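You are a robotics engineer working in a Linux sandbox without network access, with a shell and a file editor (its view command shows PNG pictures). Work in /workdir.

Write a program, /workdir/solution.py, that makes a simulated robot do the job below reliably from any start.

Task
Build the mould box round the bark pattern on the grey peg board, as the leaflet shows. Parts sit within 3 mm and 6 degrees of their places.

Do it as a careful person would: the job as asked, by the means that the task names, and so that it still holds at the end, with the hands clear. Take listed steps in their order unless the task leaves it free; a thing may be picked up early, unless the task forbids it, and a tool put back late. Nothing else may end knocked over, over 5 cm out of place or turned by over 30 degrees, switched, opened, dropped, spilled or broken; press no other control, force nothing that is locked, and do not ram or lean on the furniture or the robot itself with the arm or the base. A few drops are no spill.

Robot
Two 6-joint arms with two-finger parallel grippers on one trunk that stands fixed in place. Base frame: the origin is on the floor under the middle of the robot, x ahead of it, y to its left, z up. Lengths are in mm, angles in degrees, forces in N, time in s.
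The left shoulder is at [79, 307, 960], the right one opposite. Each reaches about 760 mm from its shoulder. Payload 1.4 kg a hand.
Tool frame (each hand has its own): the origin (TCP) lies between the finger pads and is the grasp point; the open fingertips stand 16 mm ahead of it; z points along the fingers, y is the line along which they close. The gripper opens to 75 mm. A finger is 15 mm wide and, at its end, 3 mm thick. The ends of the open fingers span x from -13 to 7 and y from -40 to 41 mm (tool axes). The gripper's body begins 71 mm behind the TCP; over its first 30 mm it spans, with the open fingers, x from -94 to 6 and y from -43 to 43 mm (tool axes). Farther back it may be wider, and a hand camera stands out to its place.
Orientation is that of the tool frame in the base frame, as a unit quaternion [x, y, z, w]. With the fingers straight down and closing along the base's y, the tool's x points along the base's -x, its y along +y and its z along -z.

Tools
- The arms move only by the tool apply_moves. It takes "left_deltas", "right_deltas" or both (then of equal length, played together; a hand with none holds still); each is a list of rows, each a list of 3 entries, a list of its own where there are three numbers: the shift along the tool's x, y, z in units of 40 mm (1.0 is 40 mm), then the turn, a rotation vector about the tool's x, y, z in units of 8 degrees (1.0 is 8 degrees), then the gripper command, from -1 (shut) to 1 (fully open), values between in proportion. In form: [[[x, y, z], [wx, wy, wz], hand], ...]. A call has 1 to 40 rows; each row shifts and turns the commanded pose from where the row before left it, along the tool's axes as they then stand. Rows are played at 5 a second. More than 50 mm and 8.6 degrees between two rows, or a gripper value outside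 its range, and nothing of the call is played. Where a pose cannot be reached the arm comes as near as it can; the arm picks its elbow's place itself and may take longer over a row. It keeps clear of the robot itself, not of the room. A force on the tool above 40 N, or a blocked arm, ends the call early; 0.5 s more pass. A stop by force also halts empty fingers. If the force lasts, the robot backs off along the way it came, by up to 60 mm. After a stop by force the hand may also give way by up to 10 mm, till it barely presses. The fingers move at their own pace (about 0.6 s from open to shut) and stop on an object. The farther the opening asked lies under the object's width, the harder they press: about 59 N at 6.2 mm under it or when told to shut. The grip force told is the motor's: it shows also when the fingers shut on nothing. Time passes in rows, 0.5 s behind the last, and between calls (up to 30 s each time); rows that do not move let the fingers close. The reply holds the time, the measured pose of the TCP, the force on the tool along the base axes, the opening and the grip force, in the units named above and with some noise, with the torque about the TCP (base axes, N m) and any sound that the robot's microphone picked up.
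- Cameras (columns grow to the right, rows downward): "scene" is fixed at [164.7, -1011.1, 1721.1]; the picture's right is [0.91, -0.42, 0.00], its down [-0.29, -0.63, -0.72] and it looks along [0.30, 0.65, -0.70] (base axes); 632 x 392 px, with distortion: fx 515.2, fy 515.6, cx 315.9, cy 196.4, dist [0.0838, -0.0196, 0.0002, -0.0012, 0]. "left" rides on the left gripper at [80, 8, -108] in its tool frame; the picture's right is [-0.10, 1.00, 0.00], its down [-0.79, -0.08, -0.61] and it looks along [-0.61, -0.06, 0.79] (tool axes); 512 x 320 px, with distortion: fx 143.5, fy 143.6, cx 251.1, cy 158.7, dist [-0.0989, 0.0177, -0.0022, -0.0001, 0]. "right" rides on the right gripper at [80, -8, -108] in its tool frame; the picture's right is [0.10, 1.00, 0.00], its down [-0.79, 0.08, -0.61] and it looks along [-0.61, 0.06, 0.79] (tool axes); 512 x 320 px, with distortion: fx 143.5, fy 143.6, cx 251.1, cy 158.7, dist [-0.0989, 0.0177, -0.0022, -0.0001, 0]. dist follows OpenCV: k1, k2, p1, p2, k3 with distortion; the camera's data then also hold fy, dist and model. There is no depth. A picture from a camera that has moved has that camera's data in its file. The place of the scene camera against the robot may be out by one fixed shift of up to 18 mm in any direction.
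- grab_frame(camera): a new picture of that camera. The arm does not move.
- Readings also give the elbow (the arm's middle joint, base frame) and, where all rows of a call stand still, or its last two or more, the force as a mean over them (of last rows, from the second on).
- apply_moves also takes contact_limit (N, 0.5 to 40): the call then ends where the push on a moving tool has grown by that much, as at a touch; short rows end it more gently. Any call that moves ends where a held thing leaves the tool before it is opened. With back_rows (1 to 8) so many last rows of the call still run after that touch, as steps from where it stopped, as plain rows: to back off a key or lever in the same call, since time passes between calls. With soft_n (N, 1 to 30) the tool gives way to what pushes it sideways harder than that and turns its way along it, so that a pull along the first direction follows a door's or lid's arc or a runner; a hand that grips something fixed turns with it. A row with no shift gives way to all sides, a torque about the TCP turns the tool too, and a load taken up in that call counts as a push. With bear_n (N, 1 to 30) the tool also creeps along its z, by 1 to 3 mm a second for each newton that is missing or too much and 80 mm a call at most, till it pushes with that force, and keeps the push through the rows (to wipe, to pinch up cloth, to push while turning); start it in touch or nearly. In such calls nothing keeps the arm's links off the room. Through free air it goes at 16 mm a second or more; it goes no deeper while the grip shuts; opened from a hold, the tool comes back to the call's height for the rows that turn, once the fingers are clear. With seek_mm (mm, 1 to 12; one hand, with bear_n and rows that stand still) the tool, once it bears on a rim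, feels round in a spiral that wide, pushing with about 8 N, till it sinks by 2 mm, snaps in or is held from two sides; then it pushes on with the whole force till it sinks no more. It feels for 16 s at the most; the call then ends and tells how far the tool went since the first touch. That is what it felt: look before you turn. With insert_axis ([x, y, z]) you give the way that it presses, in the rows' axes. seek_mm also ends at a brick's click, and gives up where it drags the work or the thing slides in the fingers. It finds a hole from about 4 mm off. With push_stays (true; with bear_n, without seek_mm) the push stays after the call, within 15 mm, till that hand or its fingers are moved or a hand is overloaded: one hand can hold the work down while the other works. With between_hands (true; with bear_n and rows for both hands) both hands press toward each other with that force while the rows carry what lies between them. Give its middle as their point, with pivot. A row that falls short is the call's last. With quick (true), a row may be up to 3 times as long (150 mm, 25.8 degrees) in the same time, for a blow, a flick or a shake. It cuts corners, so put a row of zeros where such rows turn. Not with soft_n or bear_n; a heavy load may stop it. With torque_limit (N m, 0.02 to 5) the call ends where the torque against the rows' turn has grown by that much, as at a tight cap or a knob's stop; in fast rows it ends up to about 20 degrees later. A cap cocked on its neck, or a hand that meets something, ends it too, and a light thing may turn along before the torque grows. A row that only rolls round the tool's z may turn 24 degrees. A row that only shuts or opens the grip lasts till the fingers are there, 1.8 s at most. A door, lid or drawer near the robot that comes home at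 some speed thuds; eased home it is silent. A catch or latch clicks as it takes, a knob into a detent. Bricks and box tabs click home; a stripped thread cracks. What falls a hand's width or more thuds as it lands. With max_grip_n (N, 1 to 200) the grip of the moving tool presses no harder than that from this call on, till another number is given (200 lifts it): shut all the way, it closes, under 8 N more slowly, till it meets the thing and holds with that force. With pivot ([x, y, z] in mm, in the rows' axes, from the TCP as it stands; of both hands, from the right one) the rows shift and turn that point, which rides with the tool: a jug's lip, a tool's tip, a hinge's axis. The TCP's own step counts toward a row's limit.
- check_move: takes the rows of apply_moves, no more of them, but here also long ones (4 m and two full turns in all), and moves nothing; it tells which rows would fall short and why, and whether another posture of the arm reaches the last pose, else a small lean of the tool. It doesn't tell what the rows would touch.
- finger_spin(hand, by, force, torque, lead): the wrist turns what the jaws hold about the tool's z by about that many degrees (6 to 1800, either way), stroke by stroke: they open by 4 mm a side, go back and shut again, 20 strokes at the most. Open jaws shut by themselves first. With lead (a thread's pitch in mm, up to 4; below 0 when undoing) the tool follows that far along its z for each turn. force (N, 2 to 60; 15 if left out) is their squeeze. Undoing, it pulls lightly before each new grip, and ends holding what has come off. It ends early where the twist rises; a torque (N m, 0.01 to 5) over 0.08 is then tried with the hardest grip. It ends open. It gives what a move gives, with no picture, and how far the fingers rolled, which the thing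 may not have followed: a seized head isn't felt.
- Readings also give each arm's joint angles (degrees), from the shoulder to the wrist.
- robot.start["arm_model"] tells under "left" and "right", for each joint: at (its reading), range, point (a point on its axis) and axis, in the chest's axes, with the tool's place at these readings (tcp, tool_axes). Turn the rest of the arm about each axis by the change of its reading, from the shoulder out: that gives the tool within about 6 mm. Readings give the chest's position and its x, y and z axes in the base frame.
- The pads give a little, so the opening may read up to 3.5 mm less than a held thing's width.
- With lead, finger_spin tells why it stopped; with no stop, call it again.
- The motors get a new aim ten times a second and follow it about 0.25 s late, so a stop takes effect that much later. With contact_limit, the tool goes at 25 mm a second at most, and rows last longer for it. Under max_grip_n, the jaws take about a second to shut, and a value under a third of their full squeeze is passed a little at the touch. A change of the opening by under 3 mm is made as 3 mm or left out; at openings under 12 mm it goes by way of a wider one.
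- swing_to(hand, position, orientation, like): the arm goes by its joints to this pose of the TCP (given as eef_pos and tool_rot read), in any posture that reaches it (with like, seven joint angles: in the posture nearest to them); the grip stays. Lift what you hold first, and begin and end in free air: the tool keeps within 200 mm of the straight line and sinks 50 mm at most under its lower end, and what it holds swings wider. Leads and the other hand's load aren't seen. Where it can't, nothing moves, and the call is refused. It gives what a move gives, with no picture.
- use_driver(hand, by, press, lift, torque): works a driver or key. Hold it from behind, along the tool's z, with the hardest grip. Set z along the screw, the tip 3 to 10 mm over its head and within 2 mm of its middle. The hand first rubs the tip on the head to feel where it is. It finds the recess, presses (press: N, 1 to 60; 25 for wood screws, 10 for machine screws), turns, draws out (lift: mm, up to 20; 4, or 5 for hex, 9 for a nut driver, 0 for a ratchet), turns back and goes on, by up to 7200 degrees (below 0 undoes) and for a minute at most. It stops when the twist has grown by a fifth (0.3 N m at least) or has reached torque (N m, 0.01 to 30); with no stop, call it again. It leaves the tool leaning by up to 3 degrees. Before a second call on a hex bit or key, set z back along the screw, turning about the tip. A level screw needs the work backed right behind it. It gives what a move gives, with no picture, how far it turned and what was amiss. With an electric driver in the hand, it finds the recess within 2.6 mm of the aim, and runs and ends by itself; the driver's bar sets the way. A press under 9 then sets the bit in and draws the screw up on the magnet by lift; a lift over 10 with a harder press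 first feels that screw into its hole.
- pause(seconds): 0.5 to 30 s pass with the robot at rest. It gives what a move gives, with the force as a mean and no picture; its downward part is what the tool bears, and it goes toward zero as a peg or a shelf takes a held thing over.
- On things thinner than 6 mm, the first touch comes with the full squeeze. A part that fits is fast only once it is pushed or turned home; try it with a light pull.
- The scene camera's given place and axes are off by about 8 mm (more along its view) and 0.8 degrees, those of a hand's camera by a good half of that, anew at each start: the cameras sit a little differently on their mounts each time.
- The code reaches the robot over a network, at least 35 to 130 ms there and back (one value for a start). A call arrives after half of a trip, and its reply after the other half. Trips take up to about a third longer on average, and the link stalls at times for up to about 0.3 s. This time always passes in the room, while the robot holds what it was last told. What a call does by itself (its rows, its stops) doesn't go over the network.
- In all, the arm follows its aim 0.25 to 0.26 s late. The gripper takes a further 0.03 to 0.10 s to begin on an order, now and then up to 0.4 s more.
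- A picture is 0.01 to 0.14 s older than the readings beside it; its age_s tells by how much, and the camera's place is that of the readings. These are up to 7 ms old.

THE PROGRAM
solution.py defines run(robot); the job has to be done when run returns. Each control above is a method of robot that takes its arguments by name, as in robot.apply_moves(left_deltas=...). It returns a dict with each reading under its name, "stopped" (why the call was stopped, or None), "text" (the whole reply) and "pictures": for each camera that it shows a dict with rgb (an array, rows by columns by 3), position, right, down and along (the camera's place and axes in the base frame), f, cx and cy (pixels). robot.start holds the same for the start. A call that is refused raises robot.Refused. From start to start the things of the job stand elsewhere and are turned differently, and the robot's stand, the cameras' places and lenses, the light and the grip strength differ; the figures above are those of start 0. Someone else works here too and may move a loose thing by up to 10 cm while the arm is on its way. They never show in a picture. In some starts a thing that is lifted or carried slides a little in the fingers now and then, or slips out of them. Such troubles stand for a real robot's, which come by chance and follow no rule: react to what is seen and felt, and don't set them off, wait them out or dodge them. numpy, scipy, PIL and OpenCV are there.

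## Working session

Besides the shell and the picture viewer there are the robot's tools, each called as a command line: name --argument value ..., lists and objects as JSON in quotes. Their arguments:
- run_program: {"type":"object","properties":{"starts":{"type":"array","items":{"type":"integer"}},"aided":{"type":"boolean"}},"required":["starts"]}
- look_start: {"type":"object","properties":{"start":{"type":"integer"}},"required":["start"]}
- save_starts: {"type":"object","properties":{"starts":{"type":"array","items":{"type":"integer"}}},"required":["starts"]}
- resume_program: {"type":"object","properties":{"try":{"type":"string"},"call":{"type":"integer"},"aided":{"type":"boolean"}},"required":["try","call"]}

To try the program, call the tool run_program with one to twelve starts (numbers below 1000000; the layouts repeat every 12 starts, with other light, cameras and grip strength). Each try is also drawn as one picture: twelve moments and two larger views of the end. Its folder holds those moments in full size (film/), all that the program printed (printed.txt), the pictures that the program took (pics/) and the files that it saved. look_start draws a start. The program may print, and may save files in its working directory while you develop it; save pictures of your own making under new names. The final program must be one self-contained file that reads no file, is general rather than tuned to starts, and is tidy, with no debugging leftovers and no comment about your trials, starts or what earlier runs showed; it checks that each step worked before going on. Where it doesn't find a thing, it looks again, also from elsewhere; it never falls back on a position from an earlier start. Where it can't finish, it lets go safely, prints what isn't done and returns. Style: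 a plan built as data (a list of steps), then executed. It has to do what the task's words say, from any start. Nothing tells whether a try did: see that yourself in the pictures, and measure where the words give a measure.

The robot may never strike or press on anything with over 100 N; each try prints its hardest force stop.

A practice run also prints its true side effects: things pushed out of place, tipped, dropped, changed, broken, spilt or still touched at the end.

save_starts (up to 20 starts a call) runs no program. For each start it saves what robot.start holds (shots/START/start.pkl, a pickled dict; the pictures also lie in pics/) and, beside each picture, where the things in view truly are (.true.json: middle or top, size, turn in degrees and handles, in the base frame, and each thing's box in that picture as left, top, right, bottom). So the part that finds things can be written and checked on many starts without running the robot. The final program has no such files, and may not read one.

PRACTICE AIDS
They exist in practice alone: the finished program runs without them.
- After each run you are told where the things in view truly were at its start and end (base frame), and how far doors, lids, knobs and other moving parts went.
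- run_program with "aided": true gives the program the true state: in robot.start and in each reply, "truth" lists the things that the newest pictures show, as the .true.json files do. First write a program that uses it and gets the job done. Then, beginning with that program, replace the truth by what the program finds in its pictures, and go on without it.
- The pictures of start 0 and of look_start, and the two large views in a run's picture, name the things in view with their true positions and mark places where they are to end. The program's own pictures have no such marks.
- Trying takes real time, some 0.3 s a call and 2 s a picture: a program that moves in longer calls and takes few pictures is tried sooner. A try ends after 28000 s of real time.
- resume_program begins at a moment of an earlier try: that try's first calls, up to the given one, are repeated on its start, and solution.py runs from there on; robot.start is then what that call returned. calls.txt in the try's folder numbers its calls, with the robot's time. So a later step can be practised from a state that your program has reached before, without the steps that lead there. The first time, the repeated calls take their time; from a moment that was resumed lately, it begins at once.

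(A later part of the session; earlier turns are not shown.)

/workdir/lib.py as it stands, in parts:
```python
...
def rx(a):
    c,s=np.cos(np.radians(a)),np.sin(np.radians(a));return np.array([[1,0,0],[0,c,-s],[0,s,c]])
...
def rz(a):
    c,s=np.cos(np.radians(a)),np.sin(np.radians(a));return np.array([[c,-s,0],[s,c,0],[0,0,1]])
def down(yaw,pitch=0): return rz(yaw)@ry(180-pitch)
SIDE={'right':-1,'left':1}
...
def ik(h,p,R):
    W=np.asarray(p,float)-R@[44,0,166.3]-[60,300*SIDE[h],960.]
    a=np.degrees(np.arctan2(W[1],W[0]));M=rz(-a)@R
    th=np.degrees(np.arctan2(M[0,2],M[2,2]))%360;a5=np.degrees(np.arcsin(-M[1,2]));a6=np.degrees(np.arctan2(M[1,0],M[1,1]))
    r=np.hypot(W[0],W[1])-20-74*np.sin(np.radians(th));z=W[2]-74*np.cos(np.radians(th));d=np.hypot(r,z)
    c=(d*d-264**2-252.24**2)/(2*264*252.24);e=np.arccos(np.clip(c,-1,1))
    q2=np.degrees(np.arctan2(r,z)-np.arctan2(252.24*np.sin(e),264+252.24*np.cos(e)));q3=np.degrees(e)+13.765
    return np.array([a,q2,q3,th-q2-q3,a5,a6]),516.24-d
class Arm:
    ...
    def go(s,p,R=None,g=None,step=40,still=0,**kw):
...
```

run_program --starts '[10]'

```text
start 10: the program ran to its end; ended at 52 s after 57 calls; force stops 0; side effects: none; picture: runs/005_start10/film.png
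truly, at the start (base frame, mm): peg board middle [406.0, -167.0, 762.0], turned -82.0 degrees; corner post middle [262.0, -196.0, 773.0], turned 47.0 degrees; corner post middle [405.0, -492.0, 773.0], turned 55.0 degrees; corner post middle [554.0, -187.0, 773.0], turned 57.0 degrees; corner post middle [549.0, -313.0, 773.0], turned 144.0 degrees; long mould wall middle [520.0, 146.0, 777.0], turned -4.0 degrees; notched mould wall middle [517.0, 96.0, 777.0], turned -4.0 degrees; long mould wall middle [514.0, 47.0, 777.0], turned -4.0 degrees; notched mould wall middle [511.0, -3.0, 777.0], turned -4.0 degrees; bark pattern middle [381.0, 18.0, 749.0], turned 39.0 degrees; wooden bridge middle [338.0, -438.0, 750.0], turned 85.0 degrees; sprue pin middle [537.0, -135.0, 774.0], turned 118.0 degrees; vent pin middle [501.0, -451.0, 779.0], turned -70.0 degrees; silicone beaker middle [365.0, 440.0, 918.0], turned -90.0 degrees; air filter middle [365.0, 365.0, 896.0], turned -90.0 degrees; blue pump valve middle [455.0, 380.0, 905.0], turned -90.0 degrees
truly, at the end (base frame, mm): peg board middle [406.0, -167.0, 762.0], turned -82.0 degrees; corner post middle [262.0, -196.0, 773.0], turned 47.0 degrees; corner post middle [405.0, -492.0, 773.0], turned 55.0 degrees; corner post middle [554.0, -187.0, 773.0], turned 57.0 degrees; corner post middle [549.0, -313.0, 773.0], turned 144.0 degrees; long mould wall middle [520.0, 146.0, 777.0], turned -4.0 degrees; notched mould wall middle [517.0, 96.0, 777.0], turned -4.0 degrees; long mould wall middle [514.0, 47.0, 777.0], turned -4.0 degrees; notched mould wall middle [511.0, -3.0, 777.0], turned -4.0 degrees; bark pattern middle [381.0, 18.0, 749.0], turned 39.0 degrees; wooden bridge middle [338.0, -438.0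, 750.0], turned 85.0 degrees; sprue pin middle [537.0, -135.0, 774.0], turned 118.0 degrees; vent pin middle [501.0, -451.0, 779.0], turned -70.0 degrees; blue pump valve middle [455.0, 380.0, 905.0], turned -90.0 degrees; silicone beaker middle [365.0, 440.0, 918.0], turned -90.0 degrees; red vent valve middle [455.0, 460.0, 905.0], turned -90.0 degrees
. -196.  900.] err [-1.  -1.2 -3.6] rot [0.01 0.78 0.24] dq [-0.23  0.57 -0.07  0.21 -0.35 -0.34]  [1.5, -0.4, -0.8] 36.8
cmd [ 450. -194.  900.] err [-1.5 -1.5 -3.7] rot [0.01 0.78 0.24] dq [-0.23  0.46  0.08  0.16 -0.38 -0.4 ]  [1.8, -0.6, 0.8] 37.6
cmd [ 450. -192.  900.] err [-2.  -1.7 -3.6] rot [0.02 0.67 0.24] dq [-0.22  0.34  0.24  0.1  -0.4  -0.37]  [2.0, 0.1, -1.9] 38.5
cmd [ 450. -190.  900.] err [-2.4 -1.7 -3.7] rot [0.02 0.67 0.24] dq [-0.22  0.22  0.39  0.05 -0.32 -0.34]  [-1.7, -1.8, -0.8] 39.3
cmd [ 450. -192.  900.] err [-2.2 -0.2 -3.6] rot [0.02 0.67 0.24] dq [-0.02  0.34  0.24  0.1  -0.2  -0.17]  [0.6, -0.3, -0.7] 40.2
cmd [ 450. -194.  900.] err [-2.1  0.2 -3.6] rot [-0.04  0.66 -0.01] dq [ 0.07  0.46  0.08  0.16 -0.18  0.1 ]  [0.8, 0.0, -1.6] 41.1
cmd [ 450. -196.  900.] err [-1.6  1.5 -3.5] rot [-0.07  0.66  0.1 ] dq [ 0.27  0.57 -0.07  0.21 -0.05  0.16]  [0.8, 1.5, 0.3] 41.9
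cmd [ 450. -198.  900.] err [-1.2  1.7 -3.5] rot [-0.15  0.65 -0.03] dq [ 0.26  0.68 -0.22  0.26  0.07  0.23]  [0.8, 2.2, 0.3] 42.8
cmd [ 450. -200.  900.] err [-0.3  0.5 -3.2] rot [-0.15  0.65 -0.03] dq [ 0.16  0.69 -0.37  0.3   0.2   0.2 ]  [3.5, 0.8, -0.3] 43.6
cmd [ 450. -200.  902.] err [-0.1  0.6 -4.1] rot [-0.14  0.54 -0.04] dq [ 0.16  0.62 -0.06 -0.03  0.2   0.2 ]  [3.0, 1.7, -1.5] 44.5
cmd [ 450. -200.  904.] err [-0.7  0.6 -4.4] rot [-0.13  0.41 -0.03] dq [ 0.16  0.54  0.25 -0.36  0.2   0.2 ]  [1.7, -0.2, -2.5] 45.4
cmd [ 450. -200.  906.] err [-1.7  0.1 -6.1] rot [-0.25  0.53 -0.06] dq [ 0.16  0.56  0.56 -0.4   0.2   0.2 ]  [1.5, 1.4, -1.4] 46.2
cmd [ 450. -200.  908.] err [-3.4 -0.4 -7.7] rot [-0.42  1.1  -0.08] dq [ 0.16  0.68  0.67 -0.23  0.2   0.2 ]  [-1.2, 0.3, -3.8] 47.1
cmd [ 450. -200.  910.] err [-3.4 -0.6 -8.4] rot [-0.39  0.86 -0.08] dq [ 0.16  0.6   0.89 -0.46  0.2   0.2 ]  [-0.2, -0.3, -2.9] 47.9
cmd [ 450. -200.  908.] err [-3.5 -0.3 -6.5] rot [-0.39  0.86 -0.08] dq [ 0.16  0.48  0.57 -0.13  0.2   0.2 ]  [0.3, 0.3, -1.8] 48.8
cmd [ 450. -200.  906.] err [-3.5 -0.2 -4.5] rot [-0.39  0.86 -0.08] dq [0.16 0.36 0.26 0.3  0.2  0.2 ]  [0.0, 0.8, -1.6] 49.6
cmd [ 450. -200.  904.] err [-2.7  0.4 -2.6] rot [-0.28  0.87 -0.05] dq [ 0.16  0.34 -0.05  0.64  0.2   0.2 ]  [0.4, 0.9, 0.0] 50.5
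cmd [ 450. -200.  902.] err [-0.4  0.5 -0.1] rot [-0.11  0.18 -0.03] dq [ 0.16  0.22 -0.26  0.37  0.2   0.2 ]  [3.1, 0.8, 1.3] 51.4
cmd [ 450. -200.  900.] err [-0.1  0.7  1. ] rot [-0.1   0.07 -0.03] dq [ 0.16  0.09 -0.27  0.4   0.2   0.2 ]  [2.5, 0.8, 1.2] 52.2
```

```bash
cd /workdir; head -36 runs/005_start10/printed.txt | cut -c1-170; ls runs/005_start10/pics/*.png; python3 -c "
import cv2,glob,numpy as np
f=sorted(glob.glob('runs/005_start10/pics/*.png'))[3:]
ims=[cv2.imread(x) for x in f]
while len(ims)%3: ims.append(ims[0]*0)
cv2.imwrite('v/a.png',np.vstack([np.hstack(ims[i:i+3]) for i in range(0,len(ims),3)]))"
```

```text
cmd [ 330.  300. 1020.] err [-1.2  2.6 -4.2] rot [-0.3   0.77 -0.29] dq [ 0.8   0.39  0.54 -0.03  0.7   1.  ]  [4.4, 1.7, 4.2] 1.2
cmd [ 450. -200. 1000.] err [-1.7 -0.8  7.1] rot [ 0.44 -0.21 -0.5 ] dq [-0.13 -0.55 -0.88  1.14 -0.16  0.53]  [0.1, -0.3, 1.2] 2.7
cmd [ 450. -200. 1000.] err [-1.3 -0.4  7. ] rot [ 0.33 -0.22 -0.53] dq [-0.03 -0.55 -0.88  1.04 -0.06  0.53]  [-0.9, -0.1, 0.2] 4.1
cmd [ 450. -200. 1000.] err [-1.3 -0.4  6.9] rot [ 0.33 -0.22 -0.53] dq [-0.03 -0.55 -0.88  1.04 -0.06  0.53]  [-1.2, -0.3, 0.3] 5.6
cmd [ 680. -200.  880.] err [-2.4  0.   5.5] rot [-0.03  0.26 -0.31] dq [ 0.1  -0.79 -0.12  1.2   0.29  0.32]  [-9.5, -1.4, 0.8] 7.7
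cmd [ 735. -200.  950.] err [-3.6 -0.9  8.1] rot [ 0.17 -0.64 -0.16] dq [ 0.03 -1.96  2.2  -0.96  0.1   0.11]  [-15.6, -1.5, -1.7] 9.1
UNREACH [ 745. -200. 1020.] [ 7.93 66.24 13.77 38.01 -1.83 -0.97] -9.116000540034406
cmd [660. -90. 880.] err [ 2.3 -2.1 -7.9] rot [-0.4   0.73 -0.09] dq [-0.24  1.49 -1.5   0.8  -0.22 -0.25]  [13.1, 4.8, -1.7] 10.9
cmd [715. -90. 950.] err [-0.7  5.6  6.2] rot [ 0.1  -0.57 -0.14] dq [ 0.57 -0.09 -0.8   0.39  0.64  0.33]  [-15.0, -4.3, -2.6] 12.3
UNREACH [ 725.  -90. 1020.] [17.42 66.46 13.77 37.78 -0.51 -0.27] -13.724674397236072
cmd [ 450. -300. 1000.] err [5.8 4.  0.4] rot [-0.22 -0.38 -0.21] dq [ 0.8   0.9  -1.01 -0.27  0.52  0.71]  [7.0, 1.1, 2.5] 15.1
cmd [ 450.  150. 1000.] err [-4.4  7.9 -1.5] rot [-0.06  0.82 -0.13] dq [ 1.06 -0.98  1.37  0.33  1.04  0.95]  [-7.6, 3.3, -3.9] 16.7
cmd [630.  50. 880.] err [-4.8  5.6 -0.8] rot [-0.15  1.15  0.31] dq [ 0.38 -1.02  1.37  0.79  0.44 -0.44]  [-10.2, 5.3, -0.1] 18.6
cmd [685.  50. 950.] err [-4.3 -2.5  0.9] rot [-0.3   0.3  -0.37] dq [-0.31 -0.86  1.18 -0.1   0.16 -0.38]  [-14.4, 5.6, -2.6] 20.0
UNREACH [ 695.   50. 1020.] [-24.06  65.87  13.77  39.09 -12.39  -6.71] -3.635545418383913
cmd [630. -40. 880.] err [2.7 3.8 7.2] rot [-0.21 -0.99  0.38] dq [ 0.31 -1.27  1.41 -1.13 -0.24  0.27]  [-10.8, 6.8, 0.3] 21.8
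UNREACH [685. -40. 950.] [-30.38  74.19  13.77  30.44  -9.15  -4.91] -5.410657691440633
UNREACH [ 695.  -40. 1020.] [-29.89  67.44  13.77  37.15  -8.72  -4.68] -36.599391271209015
cmd [ 400.  250. 1000.] err [ 3.4 -2.2  1.2] rot [ 0.   -0.25  0.15] dq [-0.38  0.58 -0.71 -0.18 -0.24 -0.33]  [0.3, -0.6, -1.2] 24.9
cmd [ 450. -200.  900.] err [ 1.5 -0.1  7.5] rot [ 0.27 -0.62  0.16] dq [-0.14 -0.81 -0.57  0.5  -0.3  -0.3 ]  [0.4, -0.6, 2.3] 26.4
cmd [ 452. -200.  900.] err [-1.1 -0.2  4.4] rot [ 0.22 -0.26  0.27] dq [-0.06 -0.71 -0.03  0.47 -0.27 -0.23]  [-2.3, -0.9, 1.4] 27.2
cmd [ 454. -200.  900.] err [-3.5 -0.2  1. ] rot [0.17 0.21 0.27] dq [ 0.02 -0.61  0.51  0.34 -0.24 -0.16]  [-4.7, -2.1, -1.4] 28.1
cmd [ 456. -200.  900.] err [-3.9 -0.2  1.4] rot [0.18 0.1  0.26] dq [-0.01 -0.71  0.65  0.2  -0.2  -0.19]  [-4.3, -0.9, -0.2] 29.0
cmd [ 458. -200.  900.] err [-2.8  0.1  2.3] rot [ 0.23 -0.15  0.16] dq [-0.03 -0.82  0.59  0.06 -0.27 -0.12]  [-5.1, -1.7, -1.5] 29.8
cmd [ 460. -200.  900.] err [-2.   0.8  2.1] rot [ 0.23 -0.15  0.16] dq [ 0.04 -0.62  0.54 -0.09 -0.24 -0.05]  [-7.7, -1.9, -2.9] 30.7
cmd [ 458. -200.  900.] err [-0.1  1.2  2.4] rot [ 0.24 -0.26  0.15] dq [ 0.07 -0.32 -0.01  0.06 -0.17 -0.12]  [-1.5, -0.6, 0.3] 31.6
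cmd [ 456. -200.  900.] err [2.  1.4 2.3] rot [ 0.22 -0.26  0.27] dq [-0.01  0.09 -0.55  0.2  -0.2  -0.19]  [3.3, 0.0, 1.7] 32.4
cmd [ 454. -200.  900.] err [ 0.9  0.9 -0.9] rot [0.17 0.21 0.27] dq [ 0.02  0.39 -0.49  0.24 -0.24 -0.16]  [6.8, 0.8, 0.7] 33.3
cmd [ 452. -200.  900.] err [ 0.3  0.1 -3.1] rot [0.02 0.67 0.24] dq [-0.06  0.79 -0.53  0.37 -0.27 -0.23]  [4.8, -0.5, 0.0] 34.1
cmd [ 450. -200.  900.] err [-0.4 -0.6 -3.6] rot [0.01 0.78 0.24] dq [-0.14  0.79 -0.37  0.3  -0.3  -0.3 ]  [6.4, 1.4, 0.3] 35.0
cmd [ 450. -198.  900.] err [-0.7 -1.4 -3.9] rot [0.01 0.78 0.24] dq [-0.24  0.68 -0.22  0.26 -0.33 -0.37]  [1.4, -1.2, 0.5] 35.9
cmd [ 450. -196.  900.] err [-1.  -1.2 -3.6] rot [0.01 0.78 0.24] dq [-0.23  0.57 -0.07  0.21 -0.35 -0.34]  [1.5, -0.4, -0.8] 36.8
cmd [ 450. -194.  900.] err [-1.5 -1.5 -3.7] rot [0.01 0.78 0.24] dq [-0.23  0.46  0.08  0.16 -0.38 -0.4 ]  [1.8, -0.6, 0.8] 37.6
cmd [ 450. -192.  900.] err [-2.  -1.7 -3.6] rot [0.02 0.67 0.24] dq [-0.22  0.34  0.24  0.1  -0.4  -0.37]  [2.0, 0.1, -1.9] 38.5
cmd [ 450. -190.  900.] err [-2.4 -1.7 -3.7] rot [0.02 0.67 0.24] dq [-0.22  0.22  0.39  0.05 -0.32 -0.34]  [-1.7, -1.8, -0.8] 39.3
cmd [ 450. -192.  900.] err [-2.2 -0.2 -3.6] rot [0.02 0.67 0.24] dq [-0.02  0.34  0.24  0.1  -0.2  -0.17]  [0.6, -0.3, -0.7] 40.2
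runs/005_start10/pics/000_left.png
runs/005_start10/pics/000_right.png
runs/005_start10/pics/000_scene.png
runs/005_start10/pics/007_right.png
runs/005_start10/pics/009_right.png
runs/005_start10/pics/010_right.png
runs/005_start10/pics/013_right.png
runs/005_start10/pics/015_right.png
runs/005_start10/pics/016_right.png
runs/005_start10/pics/021_left.png
runs/005_start10/pics/023_left.png
runs/005_start10/pics/024_left.png
runs/005_start10/pics/027_left.png
runs/005_start10/pics/028_left.png
runs/005_start10/pics/029_left.png
```

View /workdir/v/a.png

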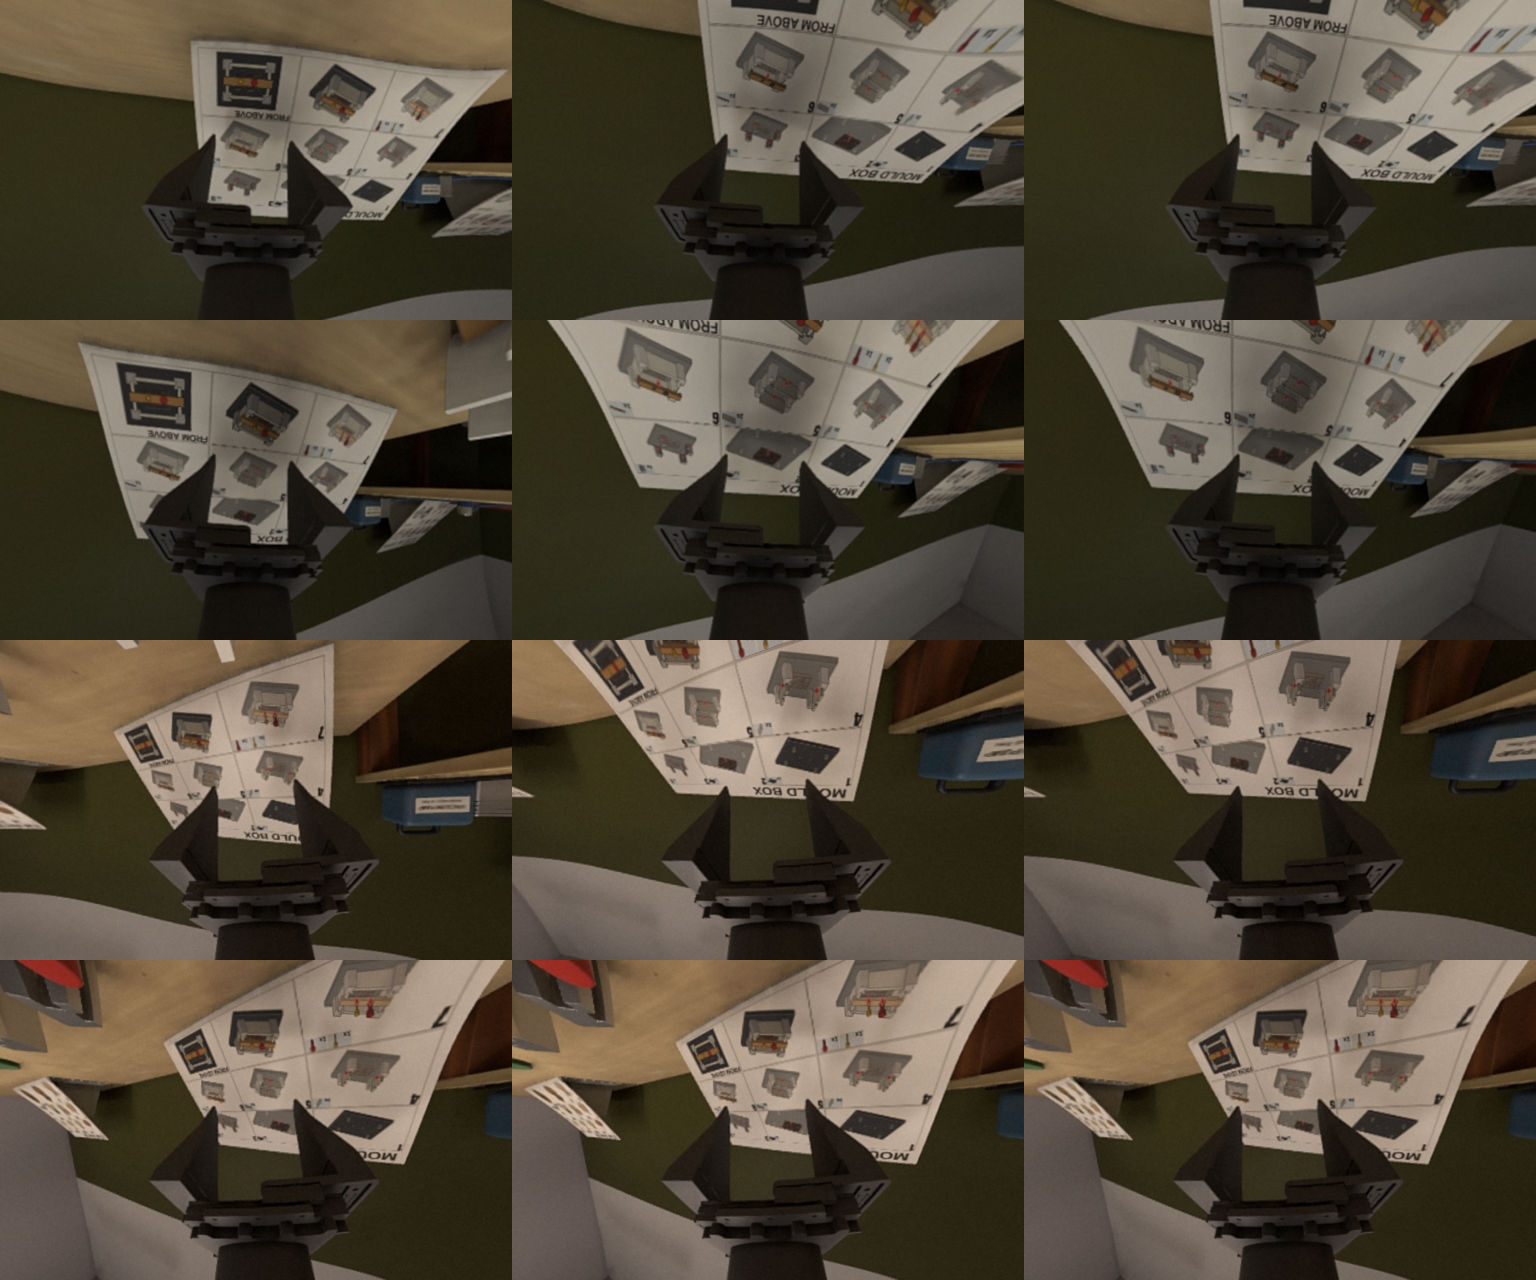

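```bash
cd /workdir; cat > t.py <<'E'
from lib import *
import json
def view(f,u,v,fov,size=620):
    p=json.load(open(f+'.json'));im=cv2.imread(f+'.png')
    K=np.array([[p['f'],0,p['cx']],[0,p['fy'],p['cy']],[0,0,1]]);D=np.array(p['dist'],float)
    Rc=np.array([p['right'],p['down'],p['along']]).T
    n=cv2.undistortPointsIter(np.array([[[u,v]]],float),K,D,None,None,(3,50,1e-9))[0,0]
    r=Rc@np.array([n[0],n[1],1])
    nrm=rz(12.5)@np.array([0.89,0,-0.456]);ex=rz(12.5)@np.array([0,-1,0]);ey=np.cross(nrm,ex)
    d=(np.array([700,-75,740])-p['position'])@nrm
    c=r*d/(r@nrm)
    g=(np.arange(size)-size/2)/size*fov;X,Y=np.meshgrid(g,g[size//8:-size//8])
    P=(c+X[...,None]*ex+Y[...,None]*ey)@Rc
    uv=cv2.projectPoints(P.reshape(-1,3),np.zeros(3),np.zeros(3),K,D)[0].reshape(*X.shape,2).astype(np.float32)
    o=cv2.remap(im,uv[...,0],uv[...,1],cv2.INTER_LANCZOS4).astype(float)
    return np.clip(o*235/np.percentile(o,92),0,255).astype(np.uint8)
d='runs/005_start10/pics/'
L=[view(d+'023_left',300,115,150),view(d+'015_right',255,128,150),view(d+'009_right',255,128,150),
   view(d+'023_left',290,40,150),view(d+'015_right',270,60,150),view(d+'015_right',145,45,150),
   view(d+'028_left',365,30,150),view(d+'013_right',262,92,150),view(d+'013_right',155,75,150)]
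cv2.imwrite('v/a.png',np.vstack([np.hstack(L[i:i+3]) for i in (0,3,6)]))
E
python3 t.py
```

```text
(no output)
```

View /workdir/v/a.png

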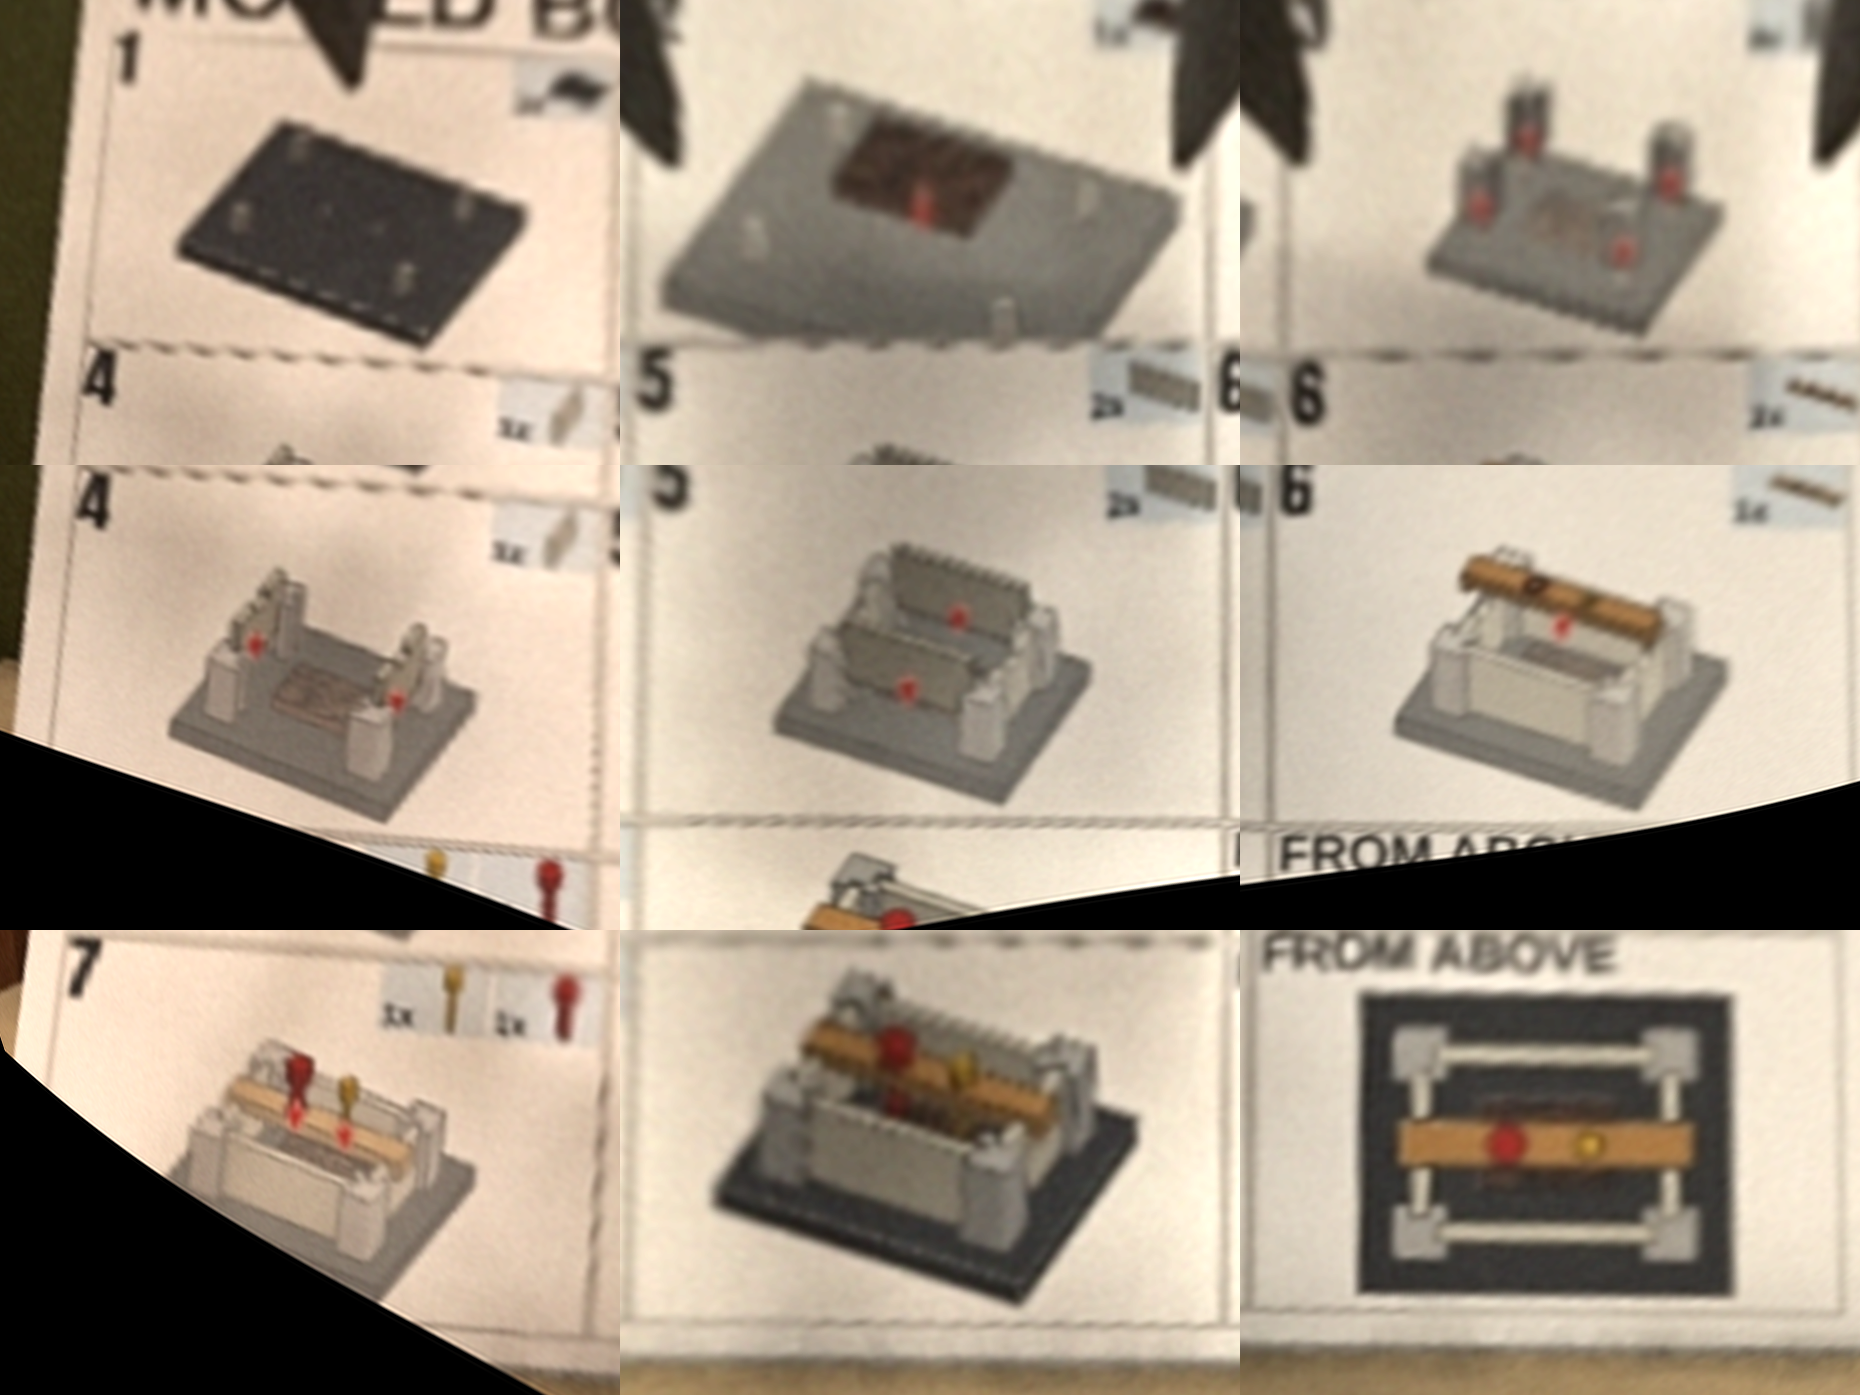

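```bash
cd /workdir; cat >> lib.py <<'E'
CAMP={'right':np.array([80,-8,-107.6]),'left':np.array([80,8,-107.6])}
LOG=[]
def snap(a,tag=''):
    o=a.r.grab_frame(camera=a.h);p=o['pictures'][a.h]
    LOG.append(dict(h=a.h,tag=tag,pic=p,read={k:v for k,v in a.last.items() if k not in('pictures','text')},cmd=(a.p.copy(),a.R.copy()),truth=o.get('truth')))
    return p
def save(): pickle.dump(LOG,open('log.pkl','wb'))
E
cat > e1.py <<'E'
def run(robot):
    a=Arm(robot,'right');b=Arm(robot,'left');a.verbose=b.verbose=False
    b.go([330,330,1020],down(0,20))
    def cam(a,c,yaw,pitch,tag):
        R=down(yaw,pitch)
        if a.go(np.array(c)-R@CAMP[a.h],R,still=2): snap(a,tag)
    cam(a,[300,-200,1000],10,10,'b')
    cam(a,[330,-170,940],10,0,'b')
    cam(a,[340,-170,900],10,0,'b')
    cam(a,[300,-170,880],10,20,'b')
    cam(a,[340,-170,850],10,35,'b')
    cam(a,[375,-170,850],10,35,'b')
    cam(a,[400,-230,880],10,30,'b')
    cam(a,[400,-230,960],10,10,'b')
    cam(a,[500,-313,900],0,25,'post')
    cam(a,[490,-313,850],0,40,'post')
    cam(a,[500,-230,860],0,40,'post')
    cam(a,[400,-400,950],-20,20,'post')
    cam(a,[440,-440,860],-20,40,'pin')
    cam(a,[340,-470,880],-20,30,'post')
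    cam(a,[280,-430,860],-20,30,'bridge')
    cam(a,[260,-430,810],-10,50,'bridge')
    cam(a,[260,-430,950],-10,20,'bridge')
    cam(b,[300,60,950],-30,20,'pat')
    cam(b,[330,40,850],-30,30,'pat')
    cam(b,[420,70,900],-20,20,'rack')
    cam(b,[440,150,900],-40,25,'rack')
    cam(b,[300,60,950],-30,20,'pat')
    save()
E
cat lib.py e1.py > solution.py
cat > mont.py <<'E'
import sys,cv2,pickle,numpy as np
def mont(ims,n,out='v/a.png',f=1):
    ims=list(ims)
    H=max(i.shape[0] for i in ims);W=max(i.shape[1] for i in ims)
    ims=[cv2.copyMakeBorder(i,0,H-i.shape[0],0,W-i.shape[1],0) for i in ims]
    while len(ims)%n: ims.append(ims[0]*0)
    m=np.vstack([np.hstack(ims[i:i+n]) for i in range(0,len(ims),n)])
    if f!=1:m=cv2.resize(m,None,fx=f,fy=f,interpolation=cv2.INTER_CUBIC if f>1 else cv2.INTER_AREA)
    cv2.imwrite(out,m)
def lab(im,t):
    im=np.ascontiguousarray(im).copy();cv2.putText(im,str(t),(3,14),0,0.5,(0,255,255),1);return im
E
```

```text
(no output)
```

run_program --starts '[10]'

```text
start 10: the program ran to its end; ended at 43 s after 45 calls; force stops 0; side effects: mb block tipped; picture: runs/006_start10/film.png
truly, at the start (base frame, mm): peg board middle [406.0, -167.0, 762.0], turned -82.0 degrees; corner post middle [262.0, -196.0, 773.0], turned 47.0 degrees; corner post middle [405.0, -492.0, 773.0], turned 55.0 degrees; corner post middle [554.0, -187.0, 773.0], turned 57.0 degrees; corner post middle [549.0, -313.0, 773.0], turned 144.0 degrees; long mould wall middle [520.0, 146.0, 777.0], turned -4.0 degrees; notched mould wall middle [517.0, 96.0, 777.0], turned -4.0 degrees; long mould wall middle [514.0, 47.0, 777.0], turned -4.0 degrees; notched mould wall middle [511.0, -3.0, 777.0], turned -4.0 degrees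; bark pattern middle [381.0, 18.0, 749.0], turned 39.0 degrees; wooden bridge middle [338.0, -438.0, 750.0], turned 85.0 degrees; sprue pin middle [537.0, -135.0, 774.0], turned 118.0 degrees; vent pin middle [501.0, -451.0, 779.0], turned -70.0 degrees; silicone beaker middle [365.0, 440.0, 918.0], turned -90.0 degrees; air filter middle [365.0, 365.0, 896.0], turned -90.0 degrees; blue pump valve middle [455.0, 380.0, 905.0], turned -90.0 degrees
truly, at the end (base frame, mm): peg board middle [406.0, -167.0, 762.0], turned -82.0 degrees; corner post middle [262.0, -196.0, 773.0], turned 47.0 degrees; corner post middle [384.0, -472.0, 773.0], turned 15.0 degrees; corner post middle [554.0, -187.0, 773.0], turned 57.0 degrees; corner post middle [549.0, -313.0, 773.0], turned 144.0 degrees; long mould wall middle [547.0, 217.0, 777.0], turned 4.0 degrees; notched mould wall middle [551.0, 167.0, 777.0], turned 4.0 degrees; long mould wall middle [554.0, 117.0, 777.0], turned 4.0 degrees; notched mould wall middle [570.0, 69.0, 777.0], turned 4.0 degrees; bark pattern middle [381.0, 18.0, 749.0], turned 39.0 degrees; wooden bridge middle [338.0, -438.0, 750.0], turned 85.0 degrees; sprue pin middle [537.0, -135.0, 774.0], turned 118.0 degrees; vent pin middle [434.0, -455.0, 764.0], turned -86.0 degrees; pin block middle [447.0, -422.0, 765.0], turned -75.0 degrees; spacer tube middle [478.0, -640.0, 750.0], turned -90.0 degrees; wall rack middle [553.0, 143.0, 750.0], turned -86.0 degrees
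```

```bash
cd /workdir; d=$(ls -d runs/*|tail -1); ls $d; python3 -c "
from mont import *
L=pickle.load(open('$d/log.pkl','rb'))
mont([lab(l['pic']['rgb'][:220,30:480,::-1],i) for i,l in enumerate(L)],4)"
```

```text
calls.txt
film
film.png
log.pkl
pics
printed.txt
solution.py
```

View /workdir/v/a.png

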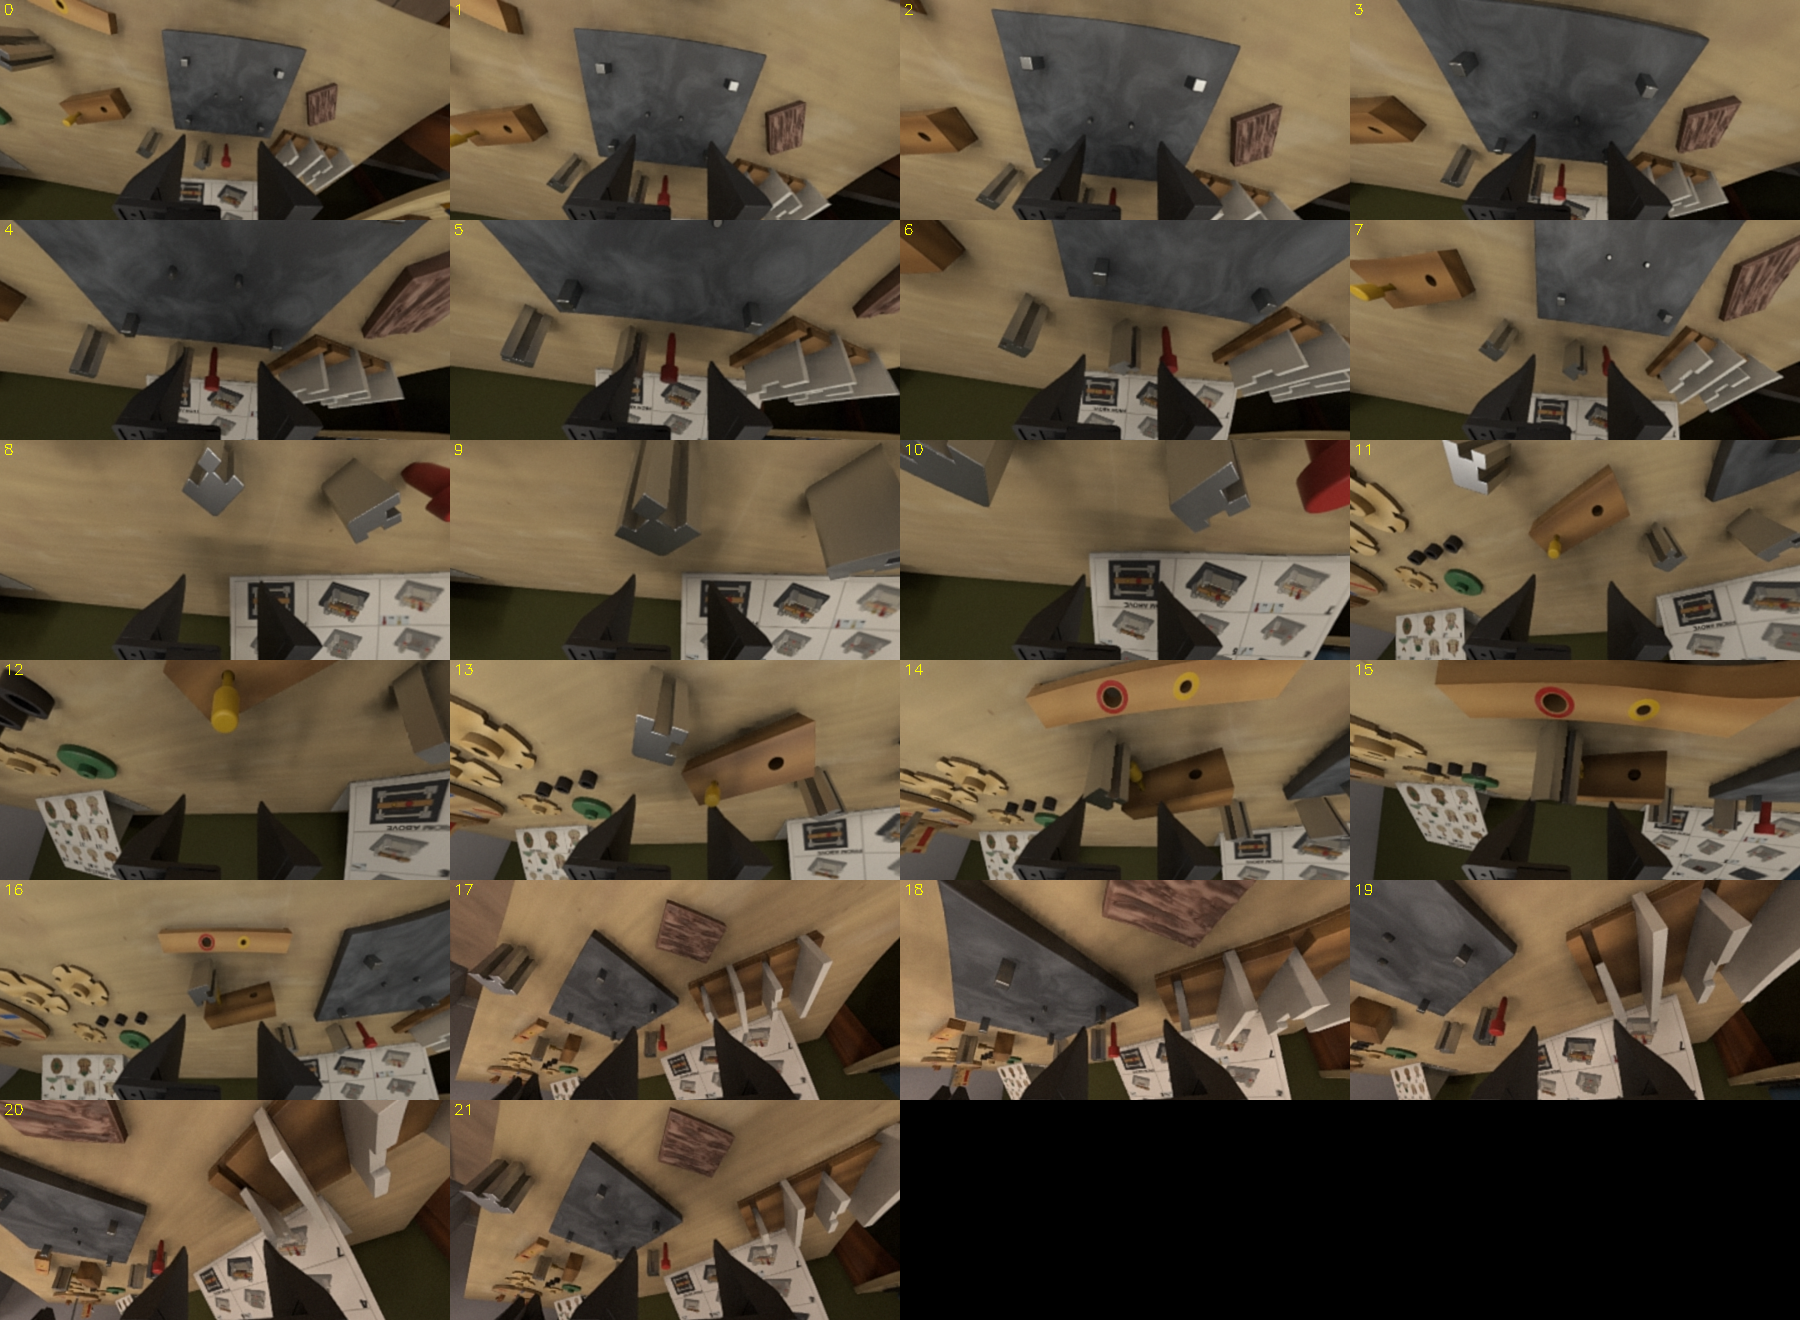

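```bash
cd /workdir; python3 -c "
from mont import *
L=pickle.load(open('runs/006_start10/log.pkl','rb'))
def c(i,x,y,w=100,h=80):
    im=L[i]['pic']['rgb'][max(0,y-h//2):max(0,y-h//2)+h,30+x-w//2:30+x+w//2,::-1].astype(float)
    im=np.clip(255*(im/np.percentile(im,99.5))**0.8,0,255).astype(np.uint8)
    return lab(cv2.resize(im,(450,360),interpolation=cv2.INTER_CUBIC),i)
mont([c(8,213,40),c(9,205,80),c(13,210,55,130,104),c(11,125,30),c(5,120,75,50,40),c(4,205,55),c(2,298,85,50,40),c(18,108,90,50,40),c(15,240,40,150,120),c(12,225,40),c(5,218,138),c(20,360,60,150,120)],4)"
```

```text
(no output)
```

View /workdir/v/a.png

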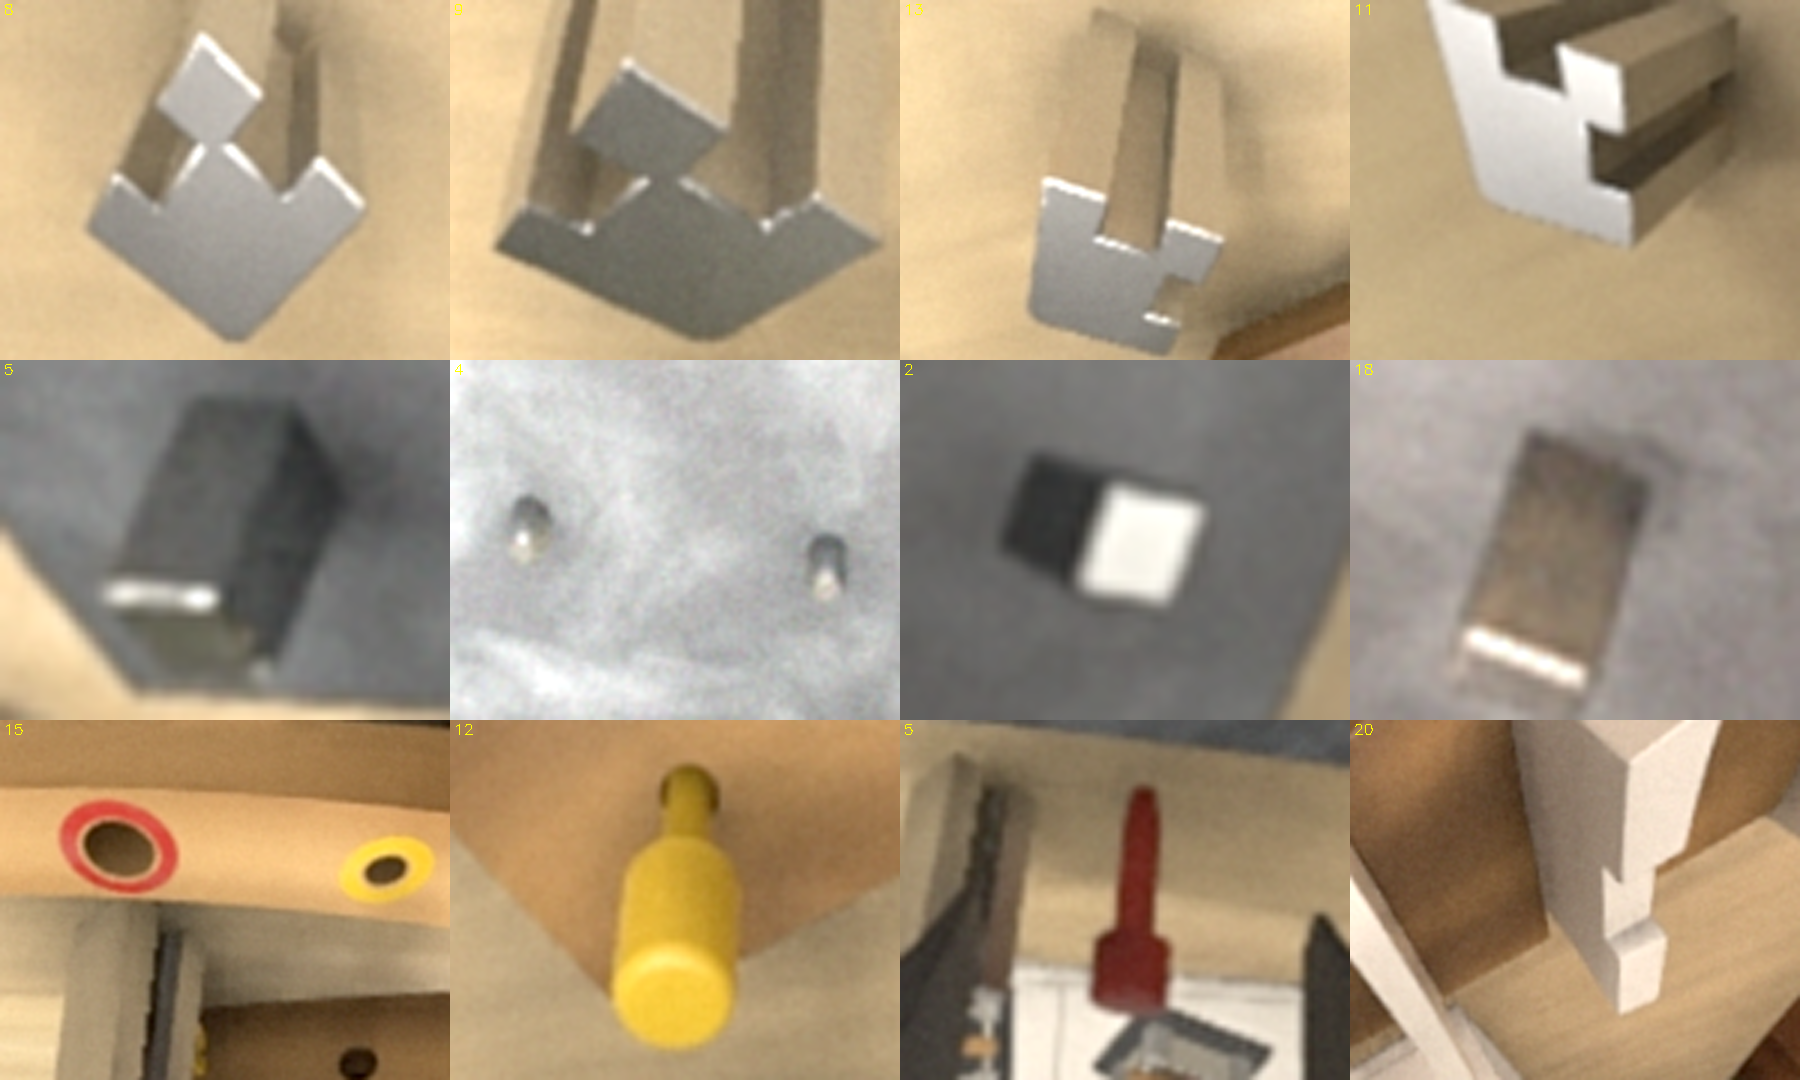

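```bash
cd /workdir; cat > e1.py <<'E'
def run(robot):
    rng=np.random.default_rng(1)
    arms={h:Arm(robot,h) for h in SIDE}
    B=np.array([t for t in robot.start['truth'] if t['name']=='peg board'][0]['centre'])
    arms['left'].go([280,420,1030],down(0,15))
    arms['right'].go([250,-480,1030],down(0,15))
    for h in ('right','left'):
        a=arms[h];a.verbose=False;n=0
        home=a.p.copy()
        a.go([380,150*SIDE[h],1020],down(0,15))
        while n<30:
            yaw=rng.uniform(-100,100);pitch=rng.uniform(-10,45)
            R=down(yaw,pitch)@rx(rng.uniform(-20,20))
            p=np.array([B[0]+rng.uniform(-150,100),B[1]+rng.uniform(-150,150),rng.uniform(850,950)])
            q,m=ik(h,p,R)
            if m<8 or abs(q[3])>84 or abs(q[5])>110 or abs(q[4])>60: continue
            c=p+R@CAMP[h]
            if c[2]<880 or p[1]>200: continue
            d=R.T@(B-c);d/=np.linalg.norm(d)
            if d@[-0.45,0,0.89]<0.93: continue
            a.go(p,R,still=1);snap(a);n+=1
            if n%6==0:
                for dp in ([0,0,12],[0,0,-12],[0,12,0],[0,-12,0]):
                    a.go(a.p+dp,still=1);snap(a,'small')
        a.go([380,150*SIDE[h],1020],down(0,15))
        a.go(home,down(0,15))
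    LOG[0]['start']=robot.start
    save()
E
cat lib.py e1.py > solution.py
```

```text
(no output)
```

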